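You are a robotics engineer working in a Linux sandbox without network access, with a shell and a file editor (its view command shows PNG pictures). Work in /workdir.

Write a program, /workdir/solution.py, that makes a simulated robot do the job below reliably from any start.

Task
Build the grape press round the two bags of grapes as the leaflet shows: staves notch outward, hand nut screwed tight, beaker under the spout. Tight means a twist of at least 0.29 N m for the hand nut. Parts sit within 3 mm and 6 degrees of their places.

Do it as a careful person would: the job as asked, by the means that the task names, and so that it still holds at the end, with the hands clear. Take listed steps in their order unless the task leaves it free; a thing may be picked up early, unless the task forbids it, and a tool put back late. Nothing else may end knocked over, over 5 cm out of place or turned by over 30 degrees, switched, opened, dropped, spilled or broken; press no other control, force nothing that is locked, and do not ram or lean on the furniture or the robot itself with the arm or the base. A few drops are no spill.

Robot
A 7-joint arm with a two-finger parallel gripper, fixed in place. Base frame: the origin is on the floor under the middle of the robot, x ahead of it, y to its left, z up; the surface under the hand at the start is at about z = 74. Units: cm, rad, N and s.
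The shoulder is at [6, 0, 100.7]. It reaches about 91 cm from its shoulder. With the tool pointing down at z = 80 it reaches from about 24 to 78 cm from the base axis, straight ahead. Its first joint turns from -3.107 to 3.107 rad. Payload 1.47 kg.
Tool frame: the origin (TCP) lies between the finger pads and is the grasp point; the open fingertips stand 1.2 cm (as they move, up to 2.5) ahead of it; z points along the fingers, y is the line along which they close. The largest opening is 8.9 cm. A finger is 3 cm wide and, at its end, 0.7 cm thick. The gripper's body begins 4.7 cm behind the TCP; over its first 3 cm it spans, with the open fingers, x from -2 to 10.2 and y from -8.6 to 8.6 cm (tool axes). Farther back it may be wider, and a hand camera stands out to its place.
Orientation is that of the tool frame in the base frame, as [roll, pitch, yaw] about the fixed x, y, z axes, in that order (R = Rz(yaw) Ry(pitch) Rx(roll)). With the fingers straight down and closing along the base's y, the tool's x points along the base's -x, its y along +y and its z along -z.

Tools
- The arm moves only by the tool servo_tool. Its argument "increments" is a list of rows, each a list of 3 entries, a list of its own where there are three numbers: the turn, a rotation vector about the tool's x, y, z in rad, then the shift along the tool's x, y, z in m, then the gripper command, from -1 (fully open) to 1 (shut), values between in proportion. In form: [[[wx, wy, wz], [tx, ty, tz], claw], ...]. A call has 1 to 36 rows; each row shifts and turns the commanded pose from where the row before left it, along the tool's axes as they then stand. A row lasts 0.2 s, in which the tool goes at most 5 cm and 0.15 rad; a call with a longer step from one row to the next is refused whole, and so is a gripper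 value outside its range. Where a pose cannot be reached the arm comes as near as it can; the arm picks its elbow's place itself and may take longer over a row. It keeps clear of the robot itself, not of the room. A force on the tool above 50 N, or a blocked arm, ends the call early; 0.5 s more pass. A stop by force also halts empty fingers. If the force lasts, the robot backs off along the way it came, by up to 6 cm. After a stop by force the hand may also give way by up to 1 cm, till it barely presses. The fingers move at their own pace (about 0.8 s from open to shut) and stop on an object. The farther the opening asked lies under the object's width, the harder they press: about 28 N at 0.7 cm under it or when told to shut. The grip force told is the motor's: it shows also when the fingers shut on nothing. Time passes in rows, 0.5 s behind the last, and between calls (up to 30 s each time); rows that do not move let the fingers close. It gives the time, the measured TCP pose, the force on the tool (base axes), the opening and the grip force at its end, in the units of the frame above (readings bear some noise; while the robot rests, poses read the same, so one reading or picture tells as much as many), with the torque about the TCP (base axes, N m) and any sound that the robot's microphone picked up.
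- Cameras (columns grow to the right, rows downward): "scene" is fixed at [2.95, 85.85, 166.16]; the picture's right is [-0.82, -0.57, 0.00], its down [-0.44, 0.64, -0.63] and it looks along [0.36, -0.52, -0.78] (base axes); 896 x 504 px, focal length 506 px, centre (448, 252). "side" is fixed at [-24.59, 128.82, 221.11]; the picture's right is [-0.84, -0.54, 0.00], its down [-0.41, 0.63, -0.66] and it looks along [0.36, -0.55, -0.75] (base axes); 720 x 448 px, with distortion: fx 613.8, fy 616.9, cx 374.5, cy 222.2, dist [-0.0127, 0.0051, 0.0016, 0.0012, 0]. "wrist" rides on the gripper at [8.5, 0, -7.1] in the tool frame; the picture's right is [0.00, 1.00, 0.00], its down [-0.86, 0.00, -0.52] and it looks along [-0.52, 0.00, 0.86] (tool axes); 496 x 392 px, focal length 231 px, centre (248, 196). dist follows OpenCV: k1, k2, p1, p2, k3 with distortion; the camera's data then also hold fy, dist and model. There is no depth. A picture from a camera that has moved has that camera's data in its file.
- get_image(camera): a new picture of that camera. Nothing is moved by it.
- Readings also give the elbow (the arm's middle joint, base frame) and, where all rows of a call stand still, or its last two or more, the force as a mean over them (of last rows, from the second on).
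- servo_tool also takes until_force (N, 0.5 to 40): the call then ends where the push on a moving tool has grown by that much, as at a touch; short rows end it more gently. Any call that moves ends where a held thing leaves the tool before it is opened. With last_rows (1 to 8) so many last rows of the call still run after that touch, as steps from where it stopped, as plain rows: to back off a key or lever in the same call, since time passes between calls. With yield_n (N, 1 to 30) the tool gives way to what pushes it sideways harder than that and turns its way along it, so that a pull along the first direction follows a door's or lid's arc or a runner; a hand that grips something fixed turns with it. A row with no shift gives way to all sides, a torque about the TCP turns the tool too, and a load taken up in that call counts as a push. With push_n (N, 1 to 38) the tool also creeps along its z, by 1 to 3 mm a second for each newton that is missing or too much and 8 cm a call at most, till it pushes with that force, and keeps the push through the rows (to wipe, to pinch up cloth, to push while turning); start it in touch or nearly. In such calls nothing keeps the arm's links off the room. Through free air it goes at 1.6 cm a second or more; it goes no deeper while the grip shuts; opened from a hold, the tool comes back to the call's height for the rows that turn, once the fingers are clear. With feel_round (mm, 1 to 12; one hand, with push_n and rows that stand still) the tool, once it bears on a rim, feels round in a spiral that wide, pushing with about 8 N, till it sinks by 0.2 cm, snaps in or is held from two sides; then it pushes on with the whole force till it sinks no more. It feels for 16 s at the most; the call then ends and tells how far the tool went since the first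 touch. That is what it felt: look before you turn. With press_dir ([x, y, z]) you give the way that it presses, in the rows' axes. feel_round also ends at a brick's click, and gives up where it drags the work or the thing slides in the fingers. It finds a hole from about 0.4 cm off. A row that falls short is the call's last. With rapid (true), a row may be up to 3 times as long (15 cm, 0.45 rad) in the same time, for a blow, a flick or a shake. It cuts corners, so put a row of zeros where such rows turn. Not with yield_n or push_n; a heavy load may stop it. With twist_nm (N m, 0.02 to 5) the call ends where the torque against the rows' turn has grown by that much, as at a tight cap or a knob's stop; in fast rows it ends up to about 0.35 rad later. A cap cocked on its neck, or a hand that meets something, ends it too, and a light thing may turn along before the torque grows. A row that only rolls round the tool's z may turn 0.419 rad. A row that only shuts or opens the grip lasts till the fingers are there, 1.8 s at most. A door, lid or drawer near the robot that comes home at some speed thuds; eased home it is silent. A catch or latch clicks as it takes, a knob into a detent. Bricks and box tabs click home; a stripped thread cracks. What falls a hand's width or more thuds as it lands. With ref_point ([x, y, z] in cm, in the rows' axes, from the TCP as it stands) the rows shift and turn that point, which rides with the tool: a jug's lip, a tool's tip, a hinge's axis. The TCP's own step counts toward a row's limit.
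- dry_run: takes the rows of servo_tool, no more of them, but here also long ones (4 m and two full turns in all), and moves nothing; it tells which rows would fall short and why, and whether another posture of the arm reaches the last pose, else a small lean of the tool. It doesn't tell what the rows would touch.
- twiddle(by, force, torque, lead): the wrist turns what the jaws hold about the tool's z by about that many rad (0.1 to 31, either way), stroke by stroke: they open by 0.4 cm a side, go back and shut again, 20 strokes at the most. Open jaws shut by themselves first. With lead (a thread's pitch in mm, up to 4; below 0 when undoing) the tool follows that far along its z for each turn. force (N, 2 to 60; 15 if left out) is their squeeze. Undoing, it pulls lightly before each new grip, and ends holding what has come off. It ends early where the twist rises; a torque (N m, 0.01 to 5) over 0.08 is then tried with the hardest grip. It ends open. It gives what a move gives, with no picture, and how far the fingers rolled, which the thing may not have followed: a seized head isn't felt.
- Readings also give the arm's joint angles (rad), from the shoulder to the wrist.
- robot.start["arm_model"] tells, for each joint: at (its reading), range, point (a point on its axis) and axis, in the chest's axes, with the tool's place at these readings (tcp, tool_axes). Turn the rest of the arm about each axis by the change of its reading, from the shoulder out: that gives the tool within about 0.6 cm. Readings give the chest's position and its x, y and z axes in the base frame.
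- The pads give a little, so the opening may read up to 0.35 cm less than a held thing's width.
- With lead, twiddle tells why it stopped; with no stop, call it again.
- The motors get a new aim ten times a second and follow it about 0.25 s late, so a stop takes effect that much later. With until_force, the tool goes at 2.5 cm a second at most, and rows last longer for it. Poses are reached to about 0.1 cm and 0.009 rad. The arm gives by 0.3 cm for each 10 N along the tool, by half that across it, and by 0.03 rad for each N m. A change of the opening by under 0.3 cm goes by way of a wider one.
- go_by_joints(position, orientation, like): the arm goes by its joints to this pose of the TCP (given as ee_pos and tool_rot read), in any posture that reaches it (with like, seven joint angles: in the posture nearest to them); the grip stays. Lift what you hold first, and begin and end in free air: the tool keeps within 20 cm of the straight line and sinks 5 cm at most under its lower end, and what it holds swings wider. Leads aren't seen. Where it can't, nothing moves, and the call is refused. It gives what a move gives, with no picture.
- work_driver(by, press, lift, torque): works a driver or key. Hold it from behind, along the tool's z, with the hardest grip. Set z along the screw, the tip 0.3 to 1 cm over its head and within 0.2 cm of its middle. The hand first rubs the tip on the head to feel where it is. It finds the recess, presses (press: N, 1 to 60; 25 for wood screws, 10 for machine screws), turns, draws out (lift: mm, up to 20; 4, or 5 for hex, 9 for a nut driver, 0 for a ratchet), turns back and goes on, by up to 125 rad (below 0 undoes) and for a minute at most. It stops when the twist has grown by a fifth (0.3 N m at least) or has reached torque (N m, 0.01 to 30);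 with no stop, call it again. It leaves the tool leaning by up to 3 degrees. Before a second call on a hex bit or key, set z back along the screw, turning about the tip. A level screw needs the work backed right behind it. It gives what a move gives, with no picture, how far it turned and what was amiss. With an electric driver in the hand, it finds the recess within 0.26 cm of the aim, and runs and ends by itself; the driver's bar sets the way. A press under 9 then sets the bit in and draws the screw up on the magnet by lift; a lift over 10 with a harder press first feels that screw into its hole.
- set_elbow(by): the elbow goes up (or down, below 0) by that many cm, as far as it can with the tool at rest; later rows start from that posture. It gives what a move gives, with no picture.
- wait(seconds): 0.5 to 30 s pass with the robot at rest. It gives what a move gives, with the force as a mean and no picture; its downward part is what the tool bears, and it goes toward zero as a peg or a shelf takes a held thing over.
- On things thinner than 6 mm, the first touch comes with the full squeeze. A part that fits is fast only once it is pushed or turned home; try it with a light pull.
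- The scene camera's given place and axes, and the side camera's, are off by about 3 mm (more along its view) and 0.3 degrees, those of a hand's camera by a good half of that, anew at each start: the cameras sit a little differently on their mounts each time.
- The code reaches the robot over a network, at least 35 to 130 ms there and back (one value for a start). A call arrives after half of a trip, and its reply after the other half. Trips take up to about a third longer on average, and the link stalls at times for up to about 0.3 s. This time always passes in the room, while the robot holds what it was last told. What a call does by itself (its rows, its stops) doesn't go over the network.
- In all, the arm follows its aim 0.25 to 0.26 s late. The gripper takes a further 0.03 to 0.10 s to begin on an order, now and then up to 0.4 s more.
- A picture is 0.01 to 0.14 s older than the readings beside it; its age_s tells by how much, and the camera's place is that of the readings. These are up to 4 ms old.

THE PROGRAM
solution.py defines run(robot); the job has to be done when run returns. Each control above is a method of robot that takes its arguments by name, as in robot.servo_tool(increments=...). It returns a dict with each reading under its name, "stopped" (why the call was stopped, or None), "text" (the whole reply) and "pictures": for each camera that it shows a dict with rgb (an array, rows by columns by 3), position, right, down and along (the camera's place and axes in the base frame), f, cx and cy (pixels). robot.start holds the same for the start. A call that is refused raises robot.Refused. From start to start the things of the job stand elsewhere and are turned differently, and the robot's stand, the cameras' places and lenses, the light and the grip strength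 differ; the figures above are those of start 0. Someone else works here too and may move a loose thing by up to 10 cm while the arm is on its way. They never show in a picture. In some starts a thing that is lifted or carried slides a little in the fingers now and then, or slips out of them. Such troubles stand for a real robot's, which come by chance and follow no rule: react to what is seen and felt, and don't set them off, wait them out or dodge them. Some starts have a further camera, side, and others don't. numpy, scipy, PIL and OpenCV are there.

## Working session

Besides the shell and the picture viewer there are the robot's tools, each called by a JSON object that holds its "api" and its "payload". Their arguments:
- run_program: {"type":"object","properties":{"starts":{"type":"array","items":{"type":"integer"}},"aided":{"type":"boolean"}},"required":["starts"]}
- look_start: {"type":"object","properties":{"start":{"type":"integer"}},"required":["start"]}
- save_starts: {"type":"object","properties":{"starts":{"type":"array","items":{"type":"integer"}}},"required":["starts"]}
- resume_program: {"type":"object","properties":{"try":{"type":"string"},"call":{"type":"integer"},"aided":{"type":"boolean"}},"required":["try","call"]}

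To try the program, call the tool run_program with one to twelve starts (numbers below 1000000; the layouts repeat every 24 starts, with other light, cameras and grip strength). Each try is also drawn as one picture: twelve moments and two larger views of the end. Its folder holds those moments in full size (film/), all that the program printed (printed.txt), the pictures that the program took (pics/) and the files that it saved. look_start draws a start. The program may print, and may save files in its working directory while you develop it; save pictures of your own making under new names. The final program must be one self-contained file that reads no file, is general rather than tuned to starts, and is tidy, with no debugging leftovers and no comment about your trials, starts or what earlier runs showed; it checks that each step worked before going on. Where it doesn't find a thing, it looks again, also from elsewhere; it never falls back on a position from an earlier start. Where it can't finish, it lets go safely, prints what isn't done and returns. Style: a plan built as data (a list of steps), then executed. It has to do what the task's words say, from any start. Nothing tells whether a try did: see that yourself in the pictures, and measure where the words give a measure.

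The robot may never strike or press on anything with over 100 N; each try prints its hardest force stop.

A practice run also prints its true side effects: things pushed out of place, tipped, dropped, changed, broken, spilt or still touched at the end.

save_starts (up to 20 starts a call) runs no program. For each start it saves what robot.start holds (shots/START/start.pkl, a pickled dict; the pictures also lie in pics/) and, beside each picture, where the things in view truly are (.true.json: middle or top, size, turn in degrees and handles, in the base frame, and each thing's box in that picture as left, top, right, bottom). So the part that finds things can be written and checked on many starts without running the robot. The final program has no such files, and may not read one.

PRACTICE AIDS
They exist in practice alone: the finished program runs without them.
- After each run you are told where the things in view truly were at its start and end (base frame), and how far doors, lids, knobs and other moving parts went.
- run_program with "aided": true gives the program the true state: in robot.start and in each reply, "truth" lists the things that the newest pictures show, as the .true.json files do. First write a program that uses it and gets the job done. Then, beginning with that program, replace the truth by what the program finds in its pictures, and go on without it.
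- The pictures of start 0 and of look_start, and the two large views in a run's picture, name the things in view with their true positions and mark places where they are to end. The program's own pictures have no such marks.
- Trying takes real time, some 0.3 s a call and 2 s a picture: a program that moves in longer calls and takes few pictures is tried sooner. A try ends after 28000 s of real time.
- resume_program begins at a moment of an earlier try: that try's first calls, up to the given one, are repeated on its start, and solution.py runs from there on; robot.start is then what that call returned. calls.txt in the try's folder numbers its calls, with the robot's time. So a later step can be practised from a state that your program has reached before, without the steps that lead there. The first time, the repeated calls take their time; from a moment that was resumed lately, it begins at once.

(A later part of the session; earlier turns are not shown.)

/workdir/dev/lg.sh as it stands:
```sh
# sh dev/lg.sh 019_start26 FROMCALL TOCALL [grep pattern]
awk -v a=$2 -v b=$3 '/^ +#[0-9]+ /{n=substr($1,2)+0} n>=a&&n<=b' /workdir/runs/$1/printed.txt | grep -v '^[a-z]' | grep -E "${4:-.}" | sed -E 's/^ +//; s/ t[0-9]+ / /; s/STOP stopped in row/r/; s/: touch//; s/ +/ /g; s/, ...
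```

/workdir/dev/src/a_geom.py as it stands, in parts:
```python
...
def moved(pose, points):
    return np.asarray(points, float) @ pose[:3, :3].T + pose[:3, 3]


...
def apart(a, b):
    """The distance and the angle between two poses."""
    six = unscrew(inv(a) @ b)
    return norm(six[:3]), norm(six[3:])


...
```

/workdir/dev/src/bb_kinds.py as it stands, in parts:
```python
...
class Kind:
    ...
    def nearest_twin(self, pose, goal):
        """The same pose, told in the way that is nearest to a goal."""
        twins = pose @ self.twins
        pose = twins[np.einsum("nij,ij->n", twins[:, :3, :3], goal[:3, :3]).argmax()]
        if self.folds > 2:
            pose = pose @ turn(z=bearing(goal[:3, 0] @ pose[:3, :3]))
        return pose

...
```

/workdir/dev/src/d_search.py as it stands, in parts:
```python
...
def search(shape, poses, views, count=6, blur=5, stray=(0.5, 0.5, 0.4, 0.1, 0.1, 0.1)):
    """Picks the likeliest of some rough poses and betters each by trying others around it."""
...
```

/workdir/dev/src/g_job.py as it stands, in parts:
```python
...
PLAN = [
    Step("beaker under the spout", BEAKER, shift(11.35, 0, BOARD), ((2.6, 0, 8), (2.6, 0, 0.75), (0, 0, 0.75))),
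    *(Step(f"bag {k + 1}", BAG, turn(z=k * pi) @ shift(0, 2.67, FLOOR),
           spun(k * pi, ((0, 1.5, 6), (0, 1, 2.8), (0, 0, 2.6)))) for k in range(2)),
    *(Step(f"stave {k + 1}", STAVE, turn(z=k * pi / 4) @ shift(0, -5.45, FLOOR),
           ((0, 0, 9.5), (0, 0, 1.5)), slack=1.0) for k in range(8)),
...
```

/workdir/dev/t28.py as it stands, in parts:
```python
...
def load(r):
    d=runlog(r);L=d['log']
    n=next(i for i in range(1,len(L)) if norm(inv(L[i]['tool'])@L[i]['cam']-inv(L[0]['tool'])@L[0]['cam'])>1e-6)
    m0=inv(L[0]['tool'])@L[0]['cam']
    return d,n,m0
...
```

```bash
cd /workdir; for d in runs/029_start78 runs/029_start79 runs/029_start81; do echo "### $d"; awk '/^== half plate 1/{p=1} /^== block 1/{p=0} p' $d/printed.txt | grep -v PIC | sed -E 's/^ +//; s/ t[0-9]+ / /; s/STOP stopped in row/r/; s/: touch//; s/ +/ /g; s/, cpu [0-9]+//' | cut -c1-170 | grep -v go_by; done
```

```text
### runs/029_start78
== half plate 1 /1 (call 414)
examine half plate: [13.74 -15.70 0.00] u0,0 y80.7 trust 0.75 lead 0 moved [0.08 0. ] each [0.76 0.72]
grip half plate w 6.16 [15.12 -15.93 3.54] u-0,-0v y170.7 tip [-0. -1.4 1.42] cost 2.25 way [[0.0, 0.0, 4.0]]
#419 servo3 T[17.51 -17.98 12.34] u-293,245v y45.6 F[-0.7 -0.4 -0.1] o7.81 
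#423 servo9 u6 T[15.01 -15.93 3.56] u5,-5v y170.6 F[-0.6 -1.3 -0.7] o7.81 
#424 servo3 T[15.02 -15.95 3.59] u4,-1v y170.6 F[ 0.5 0. -0.1] o6.2 
#425 servo9 u14 L[13.80 -15.62 3.82] u2,-2 y80.6 F[ 0.3 -0.2 -0.1] o6.2 
held: change [-0.052, 0.006, 0.09, -0.005, -0.008, -0.001] 0.7890460124325923 [13.87 -13.72 8.39] u-7,-5 y80.7
put half plate [0.00 2.65 13.00] u0,0 y-0.0
held: change [0.008, 0.002, -0.032, 0.0, -0.007, -0.002] 0.7235077552603646 [-0.10 4.22 19.07] u1,6 y0.3
#434 servo5 u6 L[-0.11 2.60 17.52] u1,6 y0.3 F[ 0.1 0.7 -0.7] o6.2 
#435 servo2 u6 L[-0.09 2.61 16.92] u1,6 y0.3 F[ 1. -0.6 -0.2] o6.2 
held: change [0.002, -0.001, -0.005, 0.001, -0.001, -0.001] 0.7912662813313286 [-0.10 2.61 16.92] u2,7 y0.3
#437 servo1 u10 L[-0.11 2.65 16.82] u3,-2 y-0.3 F[-0.8 -0.8 -0.2] o6.2 
#438 servo31 u8 L[-0.13 2.73 12.92] u2,-9 y-0.2 F[ 1. -0.5 1.5] o6.2 r 31 
#439 servo3 T[-0.13 1.44 16.55] u-4,12v y89.6 F[ 1. 0.1 -0.3] o6.48 
#440 servo9 u14 T[-0.02 1.52 20.54] u-4,12v y89.6 F[-0.5 -0.9 0. ] o6.48 
#441 servo2 u14 T[-0.02 1.51 20.98] u-4,14v y89.6 F[ 1.2 -1.1 0.9] o6.48 
#442 servo5 u14 T[0.00 2.86 22.56] u-2,12v y89.6 F[ 0.3 0.3 -0.5] o6.48 
== half plate 1 /2 (call 442)
examine half plate: [-0.13 2.81 12.94] u0,-16 y-0.2 trust 0.76 lead 0 moved [0.09 0.01] each [0.74 0.75]
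== half plate 2 /1 (call 446)
examine half plate: [47.66 -0.17 0.52] u181,-45 y-66.5 trust 0.70 lead 0 moved [0.11 0.02] each [0.66 0.72]
grip half plate w 6.16 [47.04 -0.90 4.20] u-181,45v y-155.5 tip [-0. -1.4 1.42] cost 2.25 way [[0.0, 0.0, 4.0]]
#451 servo3 T[49.87 -4.48 12.82] u-92,370v y9.1 F[-0.1 -0.6 0.5] o7.76 
#455 servo9 u6 T[47.01 -0.86 4.25] u-190,38v y-155.5 F[ 0.2 0.6 -0.1] o7.76 
#456 servo3 T[47.03 -0.84 4.29] u-191,40v y-155.5 F[-1.3 0.2 -0.2] o6.17 
#457 servo8 u14 L[47.57 -0.19 4.36] u188,-39 y-66.5 F[-0.2 -0.2 -0.5] o6.17 
held: change [-0.097, 0.003, -0.061, 0.001, -0.001, -0.005] 0.7743450085019883 [47.72 -0.09 9.10] u188,-40 y-66.2
put half plate [0.00 -2.65 13.00] u0,0 y180.0
held: change [-0.054, -0.002, 0.062, 0.005, 0.018, -0.002] 0.8217309393142713 [-0.04 -4.13 18.88] u4,-17 y-179.8
#465 servo5 u6 L[-0.03 -2.62 17.47] u1,2 y-179.8 F[-0.1 0.6 -0.8] o6.17 
#466 servo2 u6 L[-0.02 -2.62 16.88] u1,2 y-179.8 F[-0.3 0.3 -0.5] o6.17 
held: change [-0.018, 0.002, 0.021, 0.002, 0.006, -0.004] 0.769879162792831 [-0.01 -2.63 16.85] u3,-4 y-179.6
#468 servo1 u10 L[-0.03 -2.67 16.73] u1,4 y179.8 F[ 0.4 -0.2 0.5] o6.17 
#469 servo31 u8 L[-0.04 -2.63 12.93] u6,-1 y179.9 F[0. 0.5 0.8] o6.17 r 30 
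#470 servo3 T[-0.05 -1.02 16.57] u10,-17v y89.3 F[ 0.5 -0.3 -0.4] o6.49 
#471 servo9 u14 T[-0.10 -1.09 20.60] u10,-17v y89.3 F[0.2 0.2 0.6] o6.49 
#472 servo1 u14 T[0.03 -1.05 21.00] u10,-17v y89.3 F[ 0. -0.1 -0.5] o6.49 
#473 servo5 u14 T[-0.03 -2.62 22.55] u10,-17v y89.3 F[-0.7 0. -0.9] o6.49 
== half plate 2 /2 (call 473)
examine half plate: [-0.05 -2.54 12.99] u1,-0 y179.6 trust 0.76 lead 0 moved [0.11 0.01] each [0.73 0.77]
### runs/029_start79
== half plate 1 /1 (call 419)
examine half plate: [14.69 13.29 0.01] u0,-0 y164.8 trust 0.71 lead 0 moved [0.03 0. ] each [0.69 0.72]
grip half plate w 6.16 [15.06 14.64 3.55] u-0,0v y-105.2 tip [-0. -1.4 1.42] cost 2.25 way [[0.0, 0.0, 4.0]]
#424 servo3 T[18.51 10.91 12.23] u-309,225v y48.8 F[ 0.3 0.1 -0.3] o7.77 
#428 servo10 u6 T[15.06 14.70 3.55] u1,-2v y-105.4 F[ 0.7 0.1 -0.2] o7.77 
#429 servo3 T[15.06 14.69 3.57] u1,-2v y-105.4 F[ 0.1 -0.9 0.2] o6.17 
#430 servo8 u14 L[14.73 13.23 4.06] u-2,0 y164.6 F[ 0.7 -0.5 -1.5] o6.17 
held: change [-0.062, -0.015, -0.004, 0.001, -0.013, 0.003] 0.7235581839998648 [14.76 13.34 8.50] u-6,-11 y164.4
put half plate [0.00 2.65 13.00] u0,0 y0.0
held: change [0.028, -0.002, 0.075, 0.004, 0.013, -0.003] 0.7027916492158472 [-0.03 4.21 18.97] u6,-12 y0.3
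#438 servo5 u6 L[-0.01 2.66 17.47] u-1,-3 y0.3 F[ 0. -0.9 -1.1] o6.17 
#439 servo2 u6 L[0.03 2.63 16.86] u-1,-3 y0.2 F[0.2 1.6 0.2] o6.17 
held: change [-0.005, -0.003, 0.004, 0.001, -0.003, -0.0] 0.7718454393046615 [0.03 2.61 16.85] u1,-1 y0.2
#441 servo1 u10 L[0.04 2.61 16.73] u1,-1 y0.2 F[ 0.1 0. -1.3] o6.17 
#442 servo31 u8 L[0.02 2.71 12.95] u8,-7 y0.2 F[0. 0.5 1.6] o6.17 r 31 
#443 servo3 T[0.09 1.20 16.59] u4,2v y90.2 F[ 0.2 -0.3 -0.6] o6.37 
#444 servo9 u14 T[0.04 1.26 20.50] u2,3v y90.2 F[0.7 0. 0.2] o6.37 
#445 servo2 u14 T[0.08 1.23 21.07] u2,3v y90.2 F[-1.1 0.2 -0.2] o6.37 
#446 servo5 u14 T[0.02 2.64 22.35] u4,2v y90.2 F[ 0.3 -0.2 0.2] o6.37 
== half plate 1 /2 (call 446)
examine half plate: [-0.01 2.72 13.02] u11,-21 y0.5 trust 0.71 lead 0 moved [0.07 0.02] each [0.72 0.69]
== half plate 2 /1 (call 452)
examine half plate: [50.44 -12.77 0.01] u0,-0 y-44.0 trust 0.65 lead 0 moved [0.06 0. ] each [0.67 0.63]
grip half plate w 6.16 [49.47 -13.78 3.55] u-0,0v y46.0 tip [-0. -1.4 1.42] cost 2.25 way [[0.0, 0.0, 4.0]]
#457 servo3 T[51.84 -16.87 12.18] u-74,372v y6.4 F[ 0.4 -0.2 0.1] o7.66 
#461 servo10 u6 T[49.47 -13.65 3.58] u0,4v y46.1 F[ 0.5 -0.1 0.6] o7.66 
#462 servo3 T[49.58 -13.74 3.58] u0,4v y46.1 F[-0.2 -0.7 -0.7] o6.19 
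#463 servo8 u14 L[50.36 -12.76 4.04] u2,-2 y-43.9 F[-0.4 -0.1 0.7] o6.19 
held: change [0.006, -0.009, -0.006, 0.004, -0.001, 0.006] 0.6583608870067647 [50.38 -12.85 8.53] u6,-4 y-44.2
put half plate [0.00 -2.65 13.00] u0,0 y180.0
held: change [-0.017, -0.013, 0.05, 0.002, 0.002, 0.001] 0.7787760193329486 [0.00 -4.10 18.96] u-2,3 y179.8
#471 servo5 u6 L[-0.03 -2.59 17.45] u-2,3 y179.8 F[ 0.1 -0.2 -0.9] o6.19 
#472 servo2 u6 L[0.08 -2.62 16.84] u-4,3 y179.8 F[ 0.1 0. -1.2] o6.19 
held: change [0.006, 0.002, 0.01, -0.004, 0.01, -0.004] 0.8681599202941253 [0.07 -2.64 16.84] u-0,13 y-180.0
#474 servo1 u10 L[-0.06 -2.62 16.78] u-3,1 y-180.0 F[ 0.3 -0.5 -1. ] o6.19 
#475 servo31 u8 L[-0.01 -2.53 12.94] u-3,1 y-180.0 F[-0.9 0. 0. ] o6.19 r 31 
#476 servo3 T[0.01 -1.31 16.57] u2,7v y-89.8 F[ 0.5 -1. 0.8] o6.49 
#477 servo9 u14 T[-0.00 -1.32 20.56] u2,7v y-89.8 F[-0.9 0.1 0.1] o6.49 
#478 servo2 u14 T[0.01 -1.34 21.09] u2,7v y-89.8 F[-0.2 0.3 -0.1] o6.49 
#479 servo5 u14 T[-0.03 -2.88 22.46] u2,7v y-89.8 F[-0.6 0. -0.5] o6.49 
== half plate 2 /2 (call 479)
examine half plate: [-0.01 -2.50 12.97] u-7,3 y-179.6 trust 0.71 lead 0 moved [0.04 0.01] each [0.68 0.6 ]
### runs/029_start81
== half plate 1 /1 (call 439)
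!! Trouble the robot refused: it found no way there; nothing moved
#442 servo4 T[22.93 -17.48 12.20] u175,94v y110.2 F[ 0.5 -0.3 0.1] o1.44 
#443 servo4 T[24.45 -17.95 11.87] u1,49v y87.8 F[-0.1 -0.3 0.6] o1.44 
#444 servo4 T[25.95 -17.48 12.24] u-170,111v y65.4 F[0.5 0.9 0.2] o1.44 
#445 servo4 T[28.19 -16.43 13.21] u-282,254v y43.4 F[ 0.1 -0.7 0. ] o1.44 
examine half plate: [24.69 -13.97 1.12] u-0,0 y6.9 trust 0.80 lead 0 moved [0.02 0. ] each [0.8 0.79]
grip half plate w 6.16 [24.86 -15.36 4.66] u0,-0v y96.9 tip [-0. -1.4 1.42] cost 2.25 way [[0.0, 0.0, 4.0]]
#447 servo3 T[28.17 -16.43 13.20] u-280,257v y43.0 F[-0.4 -0.1 0.1] o7.73 
#451 servo10 u6 T[24.82 -15.36 4.68] u3,2v y96.9 F[-0.6 1. -0.1] o7.73 
#452 servo3 T[24.81 -15.37 4.70] u3,2v y96.9 F[0. 0. 0.5] o6.2 
#453 servo8 u14 L[24.67 -13.95 5.05] u-4,-0 y6.9 F[ 0.1 -1. -0.5] o6.2 
held: change [-0.088, -0.005, 0.129, -0.0, 0.004, 0.004] 0.7798745394688741 [24.65 -13.99 8.40] u-4,-4 y6.7
put half plate [0.00 2.65 13.00] u0,0 y-0.0
held: change [0.035, -0.007, -0.021, 0.005, -0.003, -0.005] 0.7540645213311742 [-0.06 4.17 19.05] u6,4 y0.5
#461 servo5 u6 L[0.01 2.60 17.49] u-0,2 y-0.0 F[ 0.4 1.1 -0.8] o6.2 
#462 servo2 u6 L[-0.00 2.62 16.89] u-0,2 y-0.0 F[ 0.1 -0.5 -0.2] o6.2 
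held: change [0.001, 0.001, -0.003, -0.0, -0.001, -0.0] 0.8067036421567343 [-0.00 2.62 16.89] u-1,3 y-0.0
#464 servo1 u10 L[0.01 2.62 16.79] u-1,3 y-0.0 F[ 0.5 -0.1 -0.4] o6.2 
#465 servo31 u8 L[-0.03 2.71 12.92] u-1,1 y-0.0 F[-0.3 -0.3 0.9] o6.2 r 31 
#466 servo3 T[0.00 1.28 16.56] u5,-0v y89.9 F[ 0.2 0. -0.1] o6.48 
#467 servo8 u14 T[-0.01 1.35 20.57] u5,2v y89.9 F[ 0.1 -0.7 0.6] o6.48 
#468 servo2 u14 T[0.00 1.31 21.09] u5,-0v y89.9 F[-0.2 0.2 0.3] o6.48 
#469 servo5 u14 T[-0.04 2.75 22.63] u5,2v y89.9 F[ 0. -0.4 -0.7] o6.48 
== half plate 1 /2 (call 469)
examine half plate: [-0.06 2.72 12.96] u3,6 y-0.0 trust 0.75 lead 0 moved [0.05 0.01] each [0.73 0.75]
== half plate 2 /1 (call 475)
examine half plate: [40.90 -1.98 1.12] u-0,0 y135.1 trust 0.80 lead 0 moved [0.01 0. ] each [0.73 0.85]
grip half plate w 6.16 [41.89 -0.98 4.66] u0,-0v y45.1 tip [-0. -1.4 1.42] cost 2.25 way [[0.0, 0.0, 4.0]]
#480 servo3 T[43.12 -5.79 13.15] u-175,340v y22.0 F[0.5 0.8 0.3] o7.76 
#484 servo10 u6 T[41.86 -0.97 4.68] u-0,-5v y45.1 F[0.5 0. 0.3] o7.76 
#485 servo3 T[41.87 -0.97 4.71] u-0,-5v y45.1 F[ 0.3 -0.9 -0.1] o6.21 
#486 servo8 u14 L[40.86 -2.00 5.07] u-3,3 y135.1 F[ 0.3 -0.6 -0.3] o6.21 
held: change [-0.014, 0.0, 0.056, -0.001, 0.004, -0.002] 0.6143328271996482 [40.87 -1.97 8.49] u-6,1 y135.3
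put half plate [-0.00 -2.65 13.00] u0,0 y180.0
held: change [-0.003, -0.003, 0.041, 0.003, -0.021, 0.002] 0.674602728004793 [-0.03 -4.25 19.04] u4,24 y179.7
#494 servo5 u6 L[0.02 -2.60 17.52] u-1,-0 y179.8 F[-0.8 0.4 0. ] o6.21 
#495 servo2 u6 L[-0.01 -2.56 16.92] u-1,-0 y179.8 F[ 0.6 -0.2 -1.1] o6.21 
held: change [-0.029, 0.001, 0.024, -0.001, -0.003, 0.001] 0.7059727383355804 [-0.01 -2.60 16.90] u-2,3 y179.8
#497 servo1 u10 L[-0.01 -2.61 16.93] u-2,3 y179.8 F[0.9 0.2 0.6] o6.21 
#498 servo31 u8 L[0.02 -2.60 12.92] u-2,3 y179.8 F[-0.5 0.8 0.6] o6.21 r 31 
#499 servo3 T[0.01 -1.19 16.63] u4,14v y89.8 F[0.4 0.4 1. ] o6.51 
#500 servo8 u14 T[-0.01 -1.22 20.66] u4,14v y89.8 F[-0.1 0.4 0. ] o6.51 
#501 servo1 u14 T[-0.04 -1.15 21.07] u4,12v y89.8 F[ 1.2 -0.6 0.2] o6.51 
#502 servo5 u14 T[0.00 -2.76 22.58] u3,14v y89.8 F[0. 0.3 0.1] o6.51 
== half plate 2 /2 (call 502)
examine half plate: [-0.03 -2.55 13.01] u-1,12 y179.6 trust 0.76 lead 0 moved [0.11 0.01] each [0.74 0.77]
```

View /workdir/runs/029_start78/film.png

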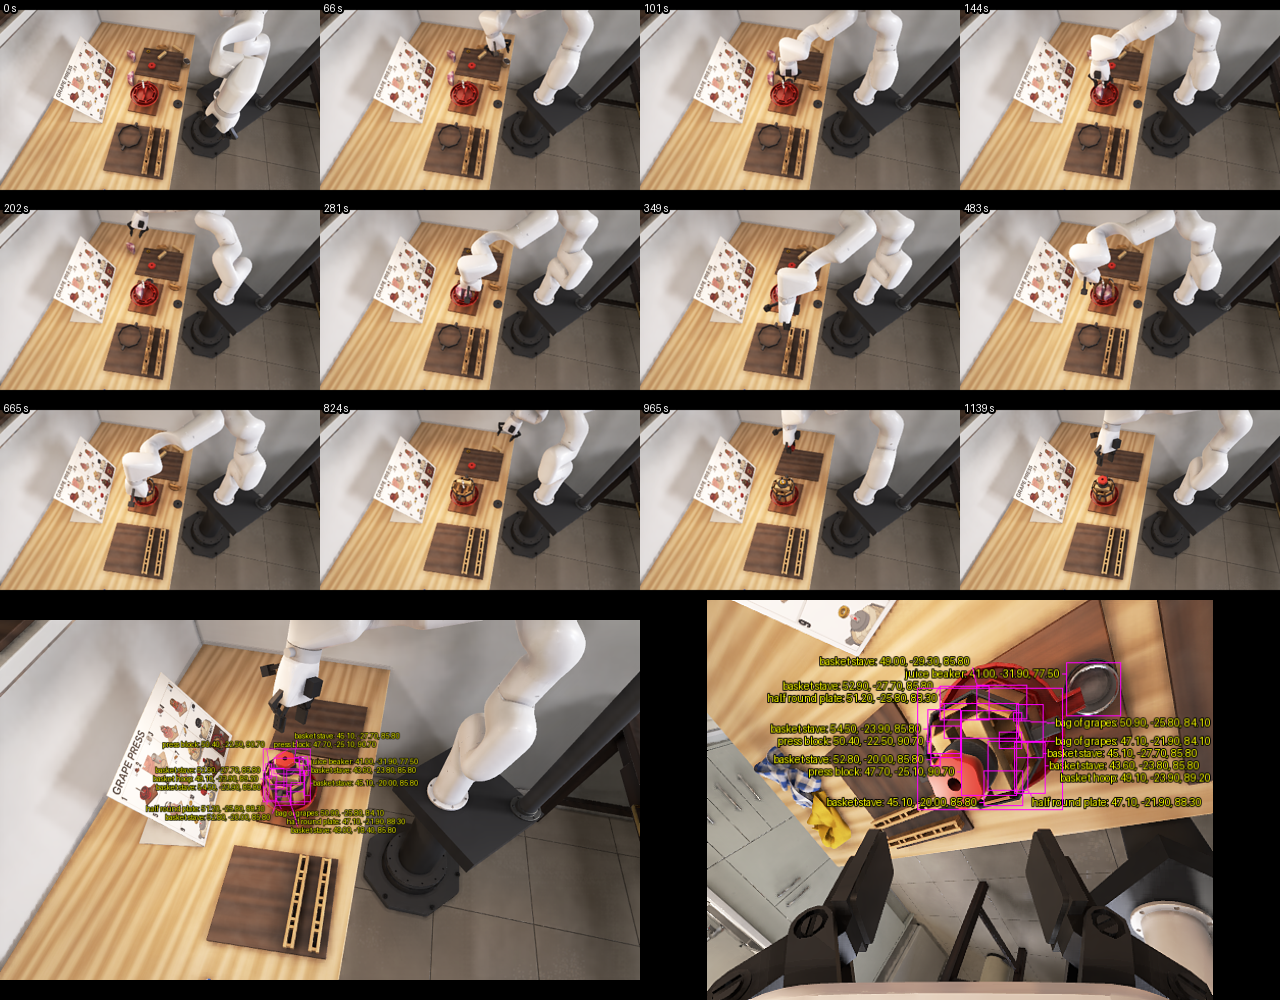

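```bash
cd /workdir; ls runs/029_start78/film shots/0 shots/0/pics; python -c "
import json,glob
d=json.load(open(glob.glob('shots/0/pics/*scene*.true.json')[0]))
print(type(d)); 
for t in (d if isinstance(d,list) else d.get('things',d)): print(t)
" | cut -c1-260 | head -30; tail -5 runs/029_start78/calls.txt | cut -c1-200
```

```text
runs/029_start78/film:
00_0s.png
01_66s.png
02_101s.png
03_144s.png
04_202s.png
05_281s.png
06_349s.png
07_483s.png
08_665s.png
09_824s.png
10_965s.png
11_1139s.png

shots/0:
pics
start.pkl

shots/0/pics:
000_scene.json
000_scene.png
000_scene.true.json
000_side.json
000_side.png
000_side.true.json
000_wrist.json
000_wrist.png
000_wrist.true.json
<class 'dict'>
{'name': 'juice beaker', 'centre': [40.4, 12.5, 77.4], 'size': [5.2, 5.1, 4.6], 'yaw': -86.0, 'tilt': 0, 'foot_top_z': [75.1, 79.7], 'box': [482, 207, 505, 236]}
{'name': 'bag of grapes', 'centre': [59.0, 12.5, 78.0], 'size': [9.0, 3.8, 5.8], 'yaw': -157.0, 'tilt': 0, 'foot_top_z': [75.1, 80.9], 'box': [410, 176, 445, 204]}
{'name': 'half round plate', 'centre': [24.6, -11.5, 75.3], 'size': [9.6, 4.2, 2.6], 'yaw': 124.0, 'tilt': 0, 'foot_top_z': [74.0, 76.6], 'box': [582, 183, 603, 212]}
{'name': 'press block', 'centre': [55.1, -12.4, 76.2], 'size': [7.8, 2.0, 2.2], 'yaw': -10.0, 'tilt': 0, 'foot_top_z': [75.1, 77.3], 'box': [481, 137, 507, 158]}
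{'name': 'bag of grapes', 'centre': [62.3, -3.2, 76.9], 'size': [9.0, 3.8, 5.8], 'yaw': -124.0, 'tilt': 0, 'foot_top_z': [74.0, 79.8], 'box': [441, 141, 472, 169]}
{'name': 'half round plate', 'centre': [40.4, -6.7, 76.4], 'size': [9.6, 4.2, 2.6], 'yaw': -56.0, 'tilt': 0, 'foot_top_z': [75.1, 77.7], 'box': [523, 167, 541, 195]}
{'name': 'press block', 'centre': [31.9, 23.4, 75.1], 'size': [7.8, 2.0, 2.2], 'yaw': -165.0, 'tilt': 0, 'foot_top_z': [74.0, 76.2], 'box': [481, 263, 518, 284]}
{'name': 'basket stave', 'centre': [32.3, 70.5, 79.7], 'size': [3.4, 0.9, 9.2], 'yaw': -94.0, 'tilt': 0, 'foot_top_z': [75.1, 84.3], 'box': [343, 421, 367, 455]}
{'name': 'basket stave', 'centre': [31.9, 64.3, 79.7], 'size': [3.4, 0.9, 9.2], 'yaw': -94.0, 'tilt': 0, 'foot_top_z': [75.1, 84.3], 'box': [370, 393, 391, 427]}
{'name': 'basket stave', 'centre': [31.5, 58.1, 79.7], 'size': [3.4, 0.9, 9.2], 'yaw': -94.0, 'tilt': 0, 'foot_top_z': [75.1, 84.3], 'box': [395, 367, 414, 401]}
{'name': 'basket stave', 'centre': [31.0, 51.9, 79.7], 'size': [3.4, 0.9, 9.2], 'yaw': -94.0, 'tilt': 0, 'foot_top_z': [75.1, 84.3], 'box': [418, 343, 435, 376]}
{'name': 'basket stave', 'centre': [38.5, 70.1, 79.7], 'size': [3.4, 0.9, 9.2], 'yaw': -94.0, 'tilt': 0, 'foot_top_z': [75.1, 84.3], 'box': [317, 399, 342, 432]}
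{'name': 'basket stave', 'centre': [38.1, 63.9, 79.7], 'size': [3.4, 0.9, 9.2], 'yaw': -94.0, 'tilt': 0, 'foot_top_z': [75.1, 84.3], 'box': [344, 372, 366, 406]}
{'name': 'basket stave', 'centre': [37.6, 57.7, 79.7], 'size': [3.4, 0.9, 9.2], 'yaw': -94.0, 'tilt': 0, 'foot_top_z': [75.1, 84.3], 'box': [369, 348, 389, 381]}
{'name': 'basket stave', 'centre': [37.2, 51.5, 79.7], 'size': [3.4, 0.9, 9.2], 'yaw': -94.0, 'tilt': 0, 'foot_top_z': [75.1, 84.3], 'box': [393, 324, 410, 357]}
{'name': 'basket hoop', 'centre': [53.2, 69.5, 75.9], 'size': [16.8, 12.0, 1.6], 'yaw': 56.0, 'tilt': 0, 'foot_top_z': [75.1, 76.7], 'box': [233, 347, 324, 414]}
619 1135.8 s go_by_joints
620 1135.9 s get_image
621 1137.9 s go_by_joints
622 1138.0 s get_image
623 1139.4 s servo_tool
```

```bash
cd /workdir/dev; export OMP_NUM_THREADS=1 OPENBLAS_NUM_THREADS=1; cat > t32.py <<'EOF'
import re,glob,pickle,numpy as np,collections,sys
np.set_printoptions(precision=2,suppress=True,linewidth=200)
num=r'\[(-?[\d.]+) (-?[\d.]+) (-?[\d.]+)\] u(-?\d+),(-?\d+)v? y(-?[\d.]+)'
R=collections.defaultdict(list)
for d in sorted(sum([glob.glob(f'/workdir/runs/{r}*') for r in sys.argv[1:]],[])):
    L=open(d+'/printed.txt').read().split('\n'); title=None;goal=None;prev=None;low=None
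    for l in L:
        if l.startswith('== '): title=l[3:].split(' /')[0]
        m=re.search(num,l)
        if not m: continue
        p=np.array(list(map(float,m.groups())))
        if l.strip().startswith('put '): goal=p;low=None;gt=title;kind=l.strip()[4:].split(' [')[0]
        elif goal is not None and ' L[' in l:
            if re.search(r'servo\d+ u(8|12) ',l): low=(prev,p)
            prev=p
        elif goal is not None and low and l.strip().startswith('examine '+kind):
            if np.hypot(*goal[:2])<12 and np.hypot(*(p-goal)[:2])<1:
                R[gt if not gt.startswith('stave') else 'stave'].append(np.r_[(low[0]-goal)[:2],(low[1]-goal)[:2],(p-goal)[:3],(p[5]-goal[5]+90)%180-90])
            goal=None
for k,v in R.items():
    v=np.array(v);print(f'{k[:14]:14s} n{len(v):3d} mean',v.mean(0),'sd',v.std(0),'max',np.abs(v[:,4:]).max(0))
EOF
python t32.py 025 026 027 029
```

```text
beaker under t n 39 mean [ 0.    0.01  0.    0.02  0.03  0.03  0.08 10.46] sd [ 0.05  0.05  0.06  0.05  0.1   0.07  0.09 13.64] max [ 0.27  0.18  0.26 38.3 ]
bag 1          n 37 mean [-0.    0.02 -0.01  0.02  0.01  0.02 -0.01  0.48] sd [0.05 0.05 0.07 0.04 0.11 0.08 0.11 1.38] max [0.35 0.21 0.36 3.4 ]
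bag 2          n 32 mean [-0.01 -0.03 -0.03  0.03  0.01 -0.03  0.02  0.66] sd [0.06 0.06 0.09 0.07 0.11 0.1  0.05 0.97] max [0.27 0.24 0.13 2.4 ]
stave          n289 mean [-0.    0.01  0.02  0.01  0.02  0.03 -0.02 -0.16] sd [0.07 0.07 0.08 0.08 0.11 0.1  0.14 0.44] max [0.44 0.65 1.32 1.7 ]
hoop           n 33 mean [-0.01  0.01 -0.04  0.06 -0.04  0.04 -0.04  0.05] sd [0.05 0.06 0.07 0.05 0.09 0.05 0.1  0.24] max [0.22 0.14 0.4  0.6 ]
half plate 1   n 31 mean [-0.02  0.   -0.03  0.1  -0.04  0.1   0.    0.03] sd [0.05 0.05 0.04 0.05 0.06 0.06 0.08 0.58] max [0.17 0.22 0.33 2.2 ]
half plate 2   n 31 mean [-0.02  0.01 -0.    0.03 -0.02  0.04 -0.01 -0.03] sd [0.04 0.03 0.07 0.07 0.05 0.08 0.06 0.53] max [0.1  0.29 0.15 1.6 ]
block 1        n 30 mean [-0.01  0.01 -0.02  0.05 -0.11  0.04 -0.02 -0.1 ] sd [0.03 0.05 0.04 0.03 0.06 0.04 0.05 0.23] max [0.23 0.14 0.16 0.8 ]
block 2        n 50 mean [ 0.01  0.01 -0.01  0.05 -0.01 -0.06 -0.17  0.08] sd [0.05 0.05 0.05 0.04 0.1  0.07 0.23 0.3 ] max [0.31 0.2  0.51 0.9 ]
disc           n 29 mean [  0.01   0.    -0.03   0.03  -0.03   0.04  -0.   -59.86] sd [ 0.04  0.04  0.04  0.05  0.04  0.05  0.24 26.95] max [ 0.15  0.1   1.24 82.2 ]
washer         n 29 mean [  0.     0.01  -0.02   0.04  -0.02   0.02   0.02 -57.05] sd [ 0.05  0.05  0.04  0.03  0.03  0.03  0.04 32.15] max [ 0.08  0.08  0.17 79.  ]
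hand nut       n 31 mean [ 0.01  0.    0.01 -0.03 -0.   -0.01  0.12 24.84] sd [ 0.05  0.05  0.03  0.04  0.07  0.04  0.52 63.63] max [ 0.35  0.1   2.53 88.8 ]
```

```bash
cd /workdir/dev; python t32.py 027 029; grep -c '^== ' ../runs/02[79]*/printed.txt; for d in ../runs/029_start78 ../runs/029_start79; do echo "### $d"; awk '/^== block 1/{p=1} /^== disc/{p=0} p' $d/printed.txt | grep -v PIC | sed -E 's/^ +//; s/ t[0-9]+ / /; s/STOP stopped in row/r/; s/: touch//; s/ +/ /g; s/, cpu [0-9]+//' | cut -c1-170 | grep -v go_by; done
```

```text
beaker under t n 16 mean [ 0.01  0.01  0.01  0.02  0.02  0.03  0.07 14.32] sd [0.03 0.06 0.07 0.05 0.06 0.07 0.06 4.23] max [ 0.15  0.18  0.16 22.7 ]
bag 1          n 17 mean [-0.    0.02 -0.03  0.03 -0.01  0.03  0.05  0.3 ] sd [0.05 0.05 0.07 0.05 0.12 0.07 0.08 1.56] max [0.35 0.21 0.22 3.4 ]
bag 2          n 16 mean [-0.01 -0.03 -0.02  0.02  0.01 -0.05  0.03  0.72] sd [0.05 0.06 0.07 0.05 0.09 0.08 0.04 0.99] max [0.19 0.21 0.13 2.4 ]
stave          n129 mean [-0.01  0.01  0.   -0.02  0.01  0.01  0.01 -0.18] sd [0.06 0.06 0.06 0.05 0.08 0.06 0.04 0.4 ] max [0.25 0.15 0.11 1.7 ]
hoop           n 16 mean [-0.02  0.02 -0.07  0.06 -0.08  0.03 -0.02 -0.02] sd [0.05 0.07 0.05 0.04 0.06 0.05 0.04 0.22] max [0.21 0.14 0.09 0.5 ]
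half plate 1   n 16 mean [-0.02  0.02 -0.03  0.11 -0.04  0.11  0.02  0.05] sd [0.05 0.04 0.04 0.04 0.05 0.06 0.04 0.24] max [0.13 0.22 0.09 0.5 ]
half plate 2   n 16 mean [-0.02  0.01  0.    0.02 -0.02  0.04 -0.   -0.07] sd [0.04 0.03 0.07 0.06 0.05 0.07 0.04 0.42] max [0.08 0.15 0.1  1.  ]
block 1        n 16 mean [-0.01  0.01 -0.02  0.05 -0.09  0.05 -0.01 -0.1 ] sd [0.03 0.06 0.04 0.03 0.06 0.04 0.03 0.23] max [0.2  0.14 0.09 0.4 ]
block 2        n 16 mean [-0.02  0.01 -0.02  0.04 -0.06 -0.01  0.02 -0.04] sd [0.04 0.04 0.03 0.05 0.09 0.05 0.04 0.17] max [0.27 0.11 0.11 0.3 ]
disc           n 16 mean [ -0.     0.01  -0.03   0.03  -0.02   0.04  -0.05 -59.65] sd [ 0.04  0.04  0.04  0.05  0.03  0.05  0.05 32.24] max [ 0.07  0.1   0.14 82.2 ]
washer         n 16 mean [ -0.01  -0.    -0.01   0.04  -0.02   0.03   0.02 -66.16] sd [0.04 0.06 0.03 0.03 0.03 0.03 0.05 9.14] max [ 0.08  0.07  0.17 78.3 ]
hand nut       n 18 mean [-0.01  0.01  0.02 -0.03 -0.   -0.01  0.23 10.33] sd [ 0.03  0.05  0.03  0.03  0.09  0.04  0.67 64.52] max [ 0.35  0.1   2.53 85.  ]
../runs/027_start70/printed.txt:39
../runs/027_start71/printed.txt:38
../runs/027_start72/printed.txt:40
../runs/027_start73/printed.txt:38
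../runs/027_start74/printed.txt:40
../runs/027_start75/printed.txt:43
../runs/027_start76/printed.txt:40
../runs/027_start77/printed.txt:55
../runs/029_start78/printed.txt:40
../runs/029_start79/printed.txt:39
../runs/029_start80/printed.txt:39
../runs/029_start81/printed.txt:41
../runs/029_start82/printed.txt:46
../runs/029_start83/printed.txt:39
../runs/029_start94/printed.txt:41
../runs/029_start99/printed.txt:40
### ../runs/029_start78
== block 1 /1 (call 477)
examine block: [38.74 -2.38 1.10] u0,0 y151.9 trust 0.86 lead 10 moved [0.07 0. ] each [0.84 0.84]
grip block w 7.8 [38.74 -2.38 3.82] u-0,-0v y61.9 tip [0. 0. 1.] cost 0.62 way [[0.0, 0.0, 4.0]]
#482 servo3 T[41.03 -6.43 13.25] u-138,352v y16.1 F[-0.8 -0.2 -1.2] o8.87 
#486 servo10 u6 T[38.74 -2.33 3.83] u-1,-4v y61.9 F[-0.4 0. -0.1] o8.87 
#487 servo3 T[38.75 -2.28 3.86] u-1,-4v y61.9 F[-0.3 -0.1 -0.1] o7.81 
#488 servo8 u14 L[38.71 -2.41 5.00] u-1,-1 y-28.1 F[ 0.3 -0.1 -0.2] o7.81 
held: change [-0.112, -0.004, 0.042, -0.002, 0.035, 0.001] 0.7319402999608806 [38.65 -2.46 8.47] u-19,-30 y-28.2
put block [1.82 0.00 15.60] u0,0 y90.0
held: change [0.065, 0.007, -0.008, -0.002, -0.043, 0.0] 0.7798797157621443 [2.90 -0.01 20.03] u-45,-0 y90.0
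#495 servo4 u6 L[1.76 0.00 18.58] u-3,2 y89.9 F[-0.2 0.4 -0.3] o7.81 
#496 servo4 u6 L[1.76 -0.03 16.95] u-3,2 y89.9 F[-0.6 0.4 -0.5] o7.81 
held: change [-0.058, -0.002, 0.044, -0.0, 0.002, 0.003] 0.8227897573923083 [1.81 -0.03 16.91] u-1,2 y89.8
#498 servo1 u10 L[1.81 -0.03 16.88] u-1,2 y89.8 F[-0.3 -0.2 0.2] o7.81 
#499 servo14 u8 L[1.88 -0.01 15.55] u-1,-0 y89.8 F[ 0.6 -0.5 0.9] o7.81 r 14 
#500 servo3 T[1.69 -0.01 18.36] u-0,-4v y-180.0 F[ 0.6 0.3 -0.3] o8.08 
#501 servo9 u14 T[1.67 0.07 22.23] u-0,-4v y-180.0 F[0.1 0.6 0.6] o8.08 
#502 servo3 u14 T[2.68 -0.01 22.68] u-1,-4v y-180.0 F[-0.7 0.6 0.3] o8.08 
== block 1 /2 (call 502)
examine block: [1.77 -0.00 15.61] u12,2 y89.6 trust 0.80 lead 10 moved [0.12 0.01] each [0.81 0.77]
== block 2 /1 (call 506)
examine block: [48.63 -11.58 0.00] u0,0 y-122.1 trust 0.75 lead 10 moved [0.1 0. ] each [0.78 0.69]
grip block w 7.8 [48.63 -11.58 2.71] u-0,-0v y-32.1 tip [0. 0. 1.] cost 0.62 way [[0.0, 0.0, 4.0]]
#511 servo3 T[49.87 -16.05 12.11] u-38,380v y0.9 F[ 0. 0.5 -0.1] o8.86 
#515 servo10 u6 T[48.65 -11.60 2.72] u2,3v y-32.0 F[-0.1 0.5 -0.9] o8.86 
#516 servo3 T[48.62 -11.64 2.76] u-2,1v y-32.0 F[0.7 0.5 0.5] o7.79 
#517 servo9 u14 L[48.66 -11.53 3.93] u-1,-1 y-122.0 F[ 0.3 0.2 -0.5] o7.79 
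held: change [-0.04, 0.004, 0.065, -0.002, -0.016, -0.001] 0.8091245758266866 [48.65 -11.48 8.43] u15,-7 y-121.9
put block [-1.82 0.00 15.60] u0,0 y-90.0
held: change [0.001, -0.005, -0.006, 0.001, -0.001, 0.002] 0.8159161110366783 [-2.78 0.04 20.09] u1,-1 y89.7
#525 servo4 u6 L[-1.90 0.01 18.59] u1,0 y90.2 F[ 0.3 0. -0.2] o7.79 
#526 servo4 u6 L[-1.92 0.04 16.87] u1,0 y90.2 F[0.2 0.1 0.2] o7.79 
held: change [0.011, -0.001, 0.002, -0.001, 0.011, 0.001] 0.828452371689879 [-1.94 0.04 16.87] u12,-1 y90.1
#528 servo1 u10 L[-1.83 0.05 16.75] u3,-3 y90.1 F[-0.5 0.3 -0.5] o7.79 
#529 servo14 u8 L[-1.86 0.07 15.54] u3,-3 y90.1 F[-1.1 0.7 1.3] o7.79 r 14 
#530 servo3 T[-1.88 0.07 18.36] u-7,1v y-179.8 F[ 0.8 -0.2 0.1] o8.08 
#531 servo9 u14 T[-1.87 -0.02 22.30] u-7,1v y-179.8 F[ 0.3 0.8 -0.2] o8.08 
#532 servo3 u14 T[-2.86 0.01 22.79] u-7,1v y-179.8 F[-0.1 -0.7 -0.3] o8.08 
== block 2 /2 (call 532)
examine block: [-1.87 0.04 15.57] u-14,1 y89.8 trust 0.79 lead 10 moved [0.05 0.02] each [0.53 0.77]
### ../runs/029_start79
== block 1 /1 (call 485)
examine block: [37.31 12.48 1.11] u0,-0 y-160.5 trust 0.82 lead 10 moved [0.12 0. ] each [0.83 0.78]
grip block w 7.8 [37.31 12.48 3.82] u-0,0v y109.5 tip [0. 0. 1.] cost 0.62 way [[0.0, 0.0, 4.0]]
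#490 servo3 T[40.21 9.05 13.08] u-212,318v y29.1 F[ 0. -0.7 -0.4] o8.91 
#494 servo10 u6 T[37.33 12.49 3.79] u-2,-1v y109.5 F[ 0. -0.5 0.4] o8.91 
#495 servo3 T[37.33 12.47 3.81] u-2,-1v y109.5 F[-0.1 0.4 0.1] o7.78 
#496 servo9 u14 L[37.34 12.55 5.02] u2,1 y19.5 F[-0.3 0.7 -1.1] o7.78 
held: change [-0.061, -0.004, 0.09, 0.004, 0.01, -0.0] 0.7656300405902207 [37.39 12.42 8.32] u9,-8 y19.5
put block [1.82 0.00 15.60] u0,0 y90.0
held: change [0.034, 0.002, 0.02, -0.004, -0.054, 0.003] 0.7689101682134998 [2.85 -0.10 20.01] u-55,-4 y89.8
held: change [-0.053, -0.002, 0.052, 0.001, -0.004, 0.0] 0.7843499771137635 [2.93 -0.03 19.97] u-0,2 y89.8
#505 servo4 u6 L[1.84 -0.07 18.66] u-0,2 y89.8 F[-0.2 0.3 -0.2] o7.78 
#506 servo4 u6 L[1.78 -0.11 16.95] u-0,4 y89.8 F[-0.3 0.5 -0.5] o7.78 
held: change [-0.022, 0.002, 0.011, -0.001, 0.006, -0.0] 0.7798645131957472 [1.79 -0.10 16.94] u6,3 y89.8
#508 servo1 u10 L[1.82 -0.09 16.84] u-3,-2 y89.9 F[-0.8 0.1 0. ] o7.78 
#509 servo14 u8 L[1.81 0.04 15.48] u-3,0 y89.9 F[-0.8 0.3 1.2] o7.78 r 14 
#510 servo3 T[1.85 -0.07 18.36] u-38,-0v y-180.0 F[0.9 0. 0.9] o8.09 
#511 servo9 u14 T[1.91 -0.01 22.31] u-38,-0v y-180.0 F[ 0.9 -1.1 0. ] o8.09 
#512 servo3 u14 T[2.79 0.02 22.92] u-38,-0v y-180.0 F[0.6 0.2 0.2] o8.09 
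== block 1 /2 (call 512)
examine block: [1.63 0.02 15.58] u38,-2 y90.0 trust 0.78 lead 10 moved [0.21 0.04] each [0.79 0.55]
== block 2 /1 (call 516)
examine block: [46.64 11.14 0.01] u0,-0 y103.6 trust 0.70 lead 10 moved [0.11 0. ] each [0.73 0.65]
grip block w 7.8 [46.64 11.14 2.72] u-0,0v y13.6 tip [0. 0. 1.] cost 0.62 way [[0.0, 0.0, 4.0]]
#521 servo3 T[48.98 7.39 12.04] u-170,341v y21.6 F[-0.6 1.2 0.3] o8.88 
#525 servo10 u6 T[46.65 11.15 2.65] u-2,0v y13.2 F[ 0.6 -0.6 0.1] o8.88 
#526 servo3 T[46.63 11.13 2.64] u-2,0v y13.2 F[-0.2 0.3 0.8] o7.8 
#527 servo8 u14 L[46.77 11.20 4.12] u-2,-2 y-76.8 F[-0.4 -0.8 -0.4] o7.8 
held: change [-0.056, 0.001, 0.083, 0.004, 0.016, -0.003] 0.8172755414832685 [46.73 11.18 8.46] u-14,-7 y-76.6
put block [-1.82 0.00 15.60] u0,0 y-90.0
held: change [0.027, -0.005, 0.043, -0.004, -0.034, 0.003] 0.5891809978326207 [-2.79 0.00 20.10] u-32,-3 y89.6
#535 servo4 u6 L[-1.85 -0.01 18.58] u0,-3 y90.1 F[ 0.1 -0.1 -1. ] o7.8 
#536 servo4 u6 L[-1.85 -0.01 16.92] u-1,-3 y90.1 F[-1. 1. -0.1] o7.8 
held: change [0.028, -0.002, -0.097, -0.0, -0.037, 0.003] 0.7763358226505611 [-1.83 -0.01 17.01] u-38,-3 y90.0
#538 servo1 u10 L[-1.85 0.02 16.79] u2,-5 y90.0 F[ 0.1 0.9 -0.3] o7.8 
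#539 servo14 u8 L[-1.81 0.00 15.66] u2,-3 y90.0 F[-1.1 0.8 0.9] o7.8 r 13 
#540 servo3 T[-1.67 -0.00 18.31] u-56,3v y-179.8 F[ 0.4 -0.3 -1.4] o8.1 
#541 servo9 u14 T[-1.69 -0.02 22.25] u-56,3v y-179.8 F[-0.5 0.4 0. ] o8.1 
#542 servo3 u14 T[-2.61 0.01 22.82] u-56,3v y-179.8 F[ 0.2 0.9 -0.3] o8.1 
== block 2 /2 (call 542)
examine block: [-1.80 -0.03 15.62] u-36,5 y90.1 trust 0.73 lead 10 moved [0.05 0.04] each [0.85 0.26]
```

```bash
cd /workdir/dev; cat > t33.py <<'EOF'
import re,glob,pickle,numpy as np,collections,sys
np.set_printoptions(precision=3,suppress=True,linewidth=200)
num=r'\[(-?[\d.]+) (-?[\d.]+) (-?[\d.]+)\] u(-?\d+),(-?\d+)v? y(-?[\d.]+)'
R=collections.defaultdict(list);S=collections.defaultdict(list);Z=collections.defaultdict(list)
for d in sorted(sum([glob.glob(f'/workdir/runs/{r}*') for r in sys.argv[1:]],[])):
    L=open(d+'/printed.txt').read().split('\n'); kind=None;tot=None
    for l in L:
        s=l.strip()
        if s.startswith('grip '): kind=s[5:].split(' [')[0];first=True;tot=np.zeros(6)
        elif s.startswith('held:') and kind:
            c=np.array(eval(re.search(r'\[[^\]]*\]',s).group()));tot+=c
            if first and np.abs(c).max()<.3: R[kind].append(c);S[d[-11:]].append(c)
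            first=False
        elif s.startswith('put '): goal=np.array(list(map(float,re.search(num,l).groups())))
        elif re.search(r'servo\d+ u8 .* L\[',l):
            p=np.array(list(map(float,re.search(num,l).groups())))
            if abs(p[2]-goal[2])<.4 and np.abs(tot).max()<.4: Z[kind].append([p[2]-goal[2],tot[0],tot[2]])
for k,v in R.items():
    v=np.array(v);print(f'{k:20s} n{len(v):3d} mean',v.mean(0)[:3],'sd',v.std(0)[:3],'dz at touch, total x,z',np.mean(Z[k],0) if Z[k] else '')
for k,v in S.items(): print(k,np.mean(v,0)[:3],end='; ')
EOF
python t33.py 027 029
```

```text
beaker w 5.2         n 15 mean [-0.034 -0.002  0.002] sd [0.024 0.006 0.033] dz at touch, total x,z [ 0.127 -0.038 -0.016]
bag w 3.8            n 33 mean [ 0.016 -0.004  0.027] sd [0.035 0.01  0.062] dz at touch, total x,z [0.029 0.04  0.027]
stave w 0.9          n129 mean [-0.01  -0.005  0.033] sd [0.026 0.01  0.054] dz at touch, total x,z 
hoop w 1.12          n 16 mean [-0.022  0.    -0.006] sd [0.027 0.004 0.039] dz at touch, total x,z [ 0.058 -0.012 -0.023]
half plate w 6.16    n 30 mean [-0.051  0.     0.043] sd [0.034 0.005 0.043] dz at touch, total x,z [-0.042 -0.044  0.044]
block w 7.8          n 27 mean [-0.059  0.     0.055] sd [0.029 0.003 0.044] dz at touch, total x,z [-0.015 -0.031  0.053]
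disc w 5.56          n 16 mean [ 0.001 -0.003  0.053] sd [0.025 0.006 0.072] dz at touch, total x,z [-0.07  -0.007  0.058]
washer w 3.0         n 16 mean [-0.005  0.    -0.003] sd [0.017 0.004 0.018] dz at touch, total x,z [-0.009  0.001 -0.001]
hand nut w 5.4       n 19 mean [-0.04  -0.001  0.055] sd [0.03  0.009 0.045] dz at touch, total x,z 
block w 2.0          n  6 mean [-0.044 -0.002  0.073] sd [0.016 0.004 0.098] dz at touch, total x,z [-0.013 -0.011  0.033]
half plate w 1.2     n  4 mean [-0.03  -0.002  0.028] sd [0.04  0.004 0.025] dz at touch, total x,z [-0.023  0.007  0.009]
stave w 3.4          n  4 mean [-0.001 -0.005 -0.   ] sd [0.042 0.006 0.029] dz at touch, total x,z [-0.077 -0.147  0.066]
hoop w 0.28          n  4 mean [-0.027 -0.004  0.033] sd [0.035 0.004 0.029] dz at touch, total x,z [-0.013 -0.015  0.013]
bag w 8.55           n  1 mean [-0.01   0.004  0.009] sd [0. 0. 0.] dz at touch, total x,z 
027_start70 [-0.03   0.005  0.034]; 027_start71 [-0.02  -0.002  0.034]; 027_start72 [-0.02   0.009  0.048]; 027_start73 [-0.019  0.001  0.026]; 027_start74 [-0.014 -0.006  0.016]; 027_start75 [-0.019  0.     0.029]; 027_start76 [-0.014 -0.002  0.048]; 027_start77 [-0.019 -0.006  0.023]; 029_start78 [-0.019 -0.     0.032]; 029_start79 [-0.022 -0.013  0.066]; 029_start80 [-0.023 -0.002  0.041]; 029_start81 [-0.017 -0.008  0.046]; 029_start82 [-0.015 -0.004  0.03 ]; 029_start83 [-0.012 -0.005  0.006]; 029_start94 [-0.02  -0.007  0.019]; 029_start99 [-0.02  -0.     0.027]; 
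```

```bash
cd /workdir/dev; export OMP_NUM_THREADS=1 OPENBLAS_NUM_THREADS=1; cat > t34.py <<'EOF'
from lib import *
import collections
R=collections.defaultdict(list)
for d in sorted(sum([glob.glob(f'/workdir/runs/{r}*') for r in sys.argv[1:]],[])):
    D=pickle.load(open(d+'/log.pkl','rb'));st=D['states'][max(D['states'])]
    for s in PLAN[:-1]:
        for k,p,t in st['parts']:
            if s.title in t:
                g=D['press']@s.place;q=s.kind.nearest_twin(p,g)
                R[s.kind.name].append((norm(moved(p-g,s.kind.shape.middle)),apart(q,g)[1]))
for k,v in R.items():
    v=np.array(v);print(f'{k:12s} n{len(v)} med {np.median(v[:,0]):.2f} top',np.sort(v[:,0])[::-1][:8].round(2),'ang',np.sort(v[:,1])[::-1][:4].round(3))
EOF
python t34.py 025 027 029
```

```text
beaker       n24 med 0.12 top [0.21 0.18 0.18 0.18 0.16 0.16 0.16 0.14] ang [0.03  0.021 0.021 0.021]
bag          n48 med 0.12 top [0.24 0.22 0.21 0.2  0.2  0.19 0.18 0.18] ang [0.079 0.061 0.059 0.058]
stave        n192 med 0.06 top [0.15 0.15 0.15 0.15 0.14 0.14 0.13 0.12] ang [0.042 0.033 0.029 0.027]
hoop         n24 med 0.10 top [0.24 0.2  0.2  0.18 0.17 0.14 0.13 0.12] ang [0.027 0.02  0.019 0.018]
half plate   n47 med 0.12 top [0.22 0.21 0.2  0.19 0.18 0.17 0.17 0.16] ang [0.035 0.027 0.025 0.022]
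block        n46 med 0.11 top [0.24 0.19 0.18 0.18 0.18 0.17 0.16 0.15] ang [0.064 0.06  0.053 0.04 ]
disc         n23 med 0.09 top [0.15 0.14 0.14 0.12 0.11 0.11 0.11 0.1 ] ang [0.07  0.062 0.057 0.054]
washer       n22 med 0.06 top [0.1  0.09 0.09 0.08 0.08 0.08 0.08 0.08] ang [0.087 0.057 0.055 0.042]
```

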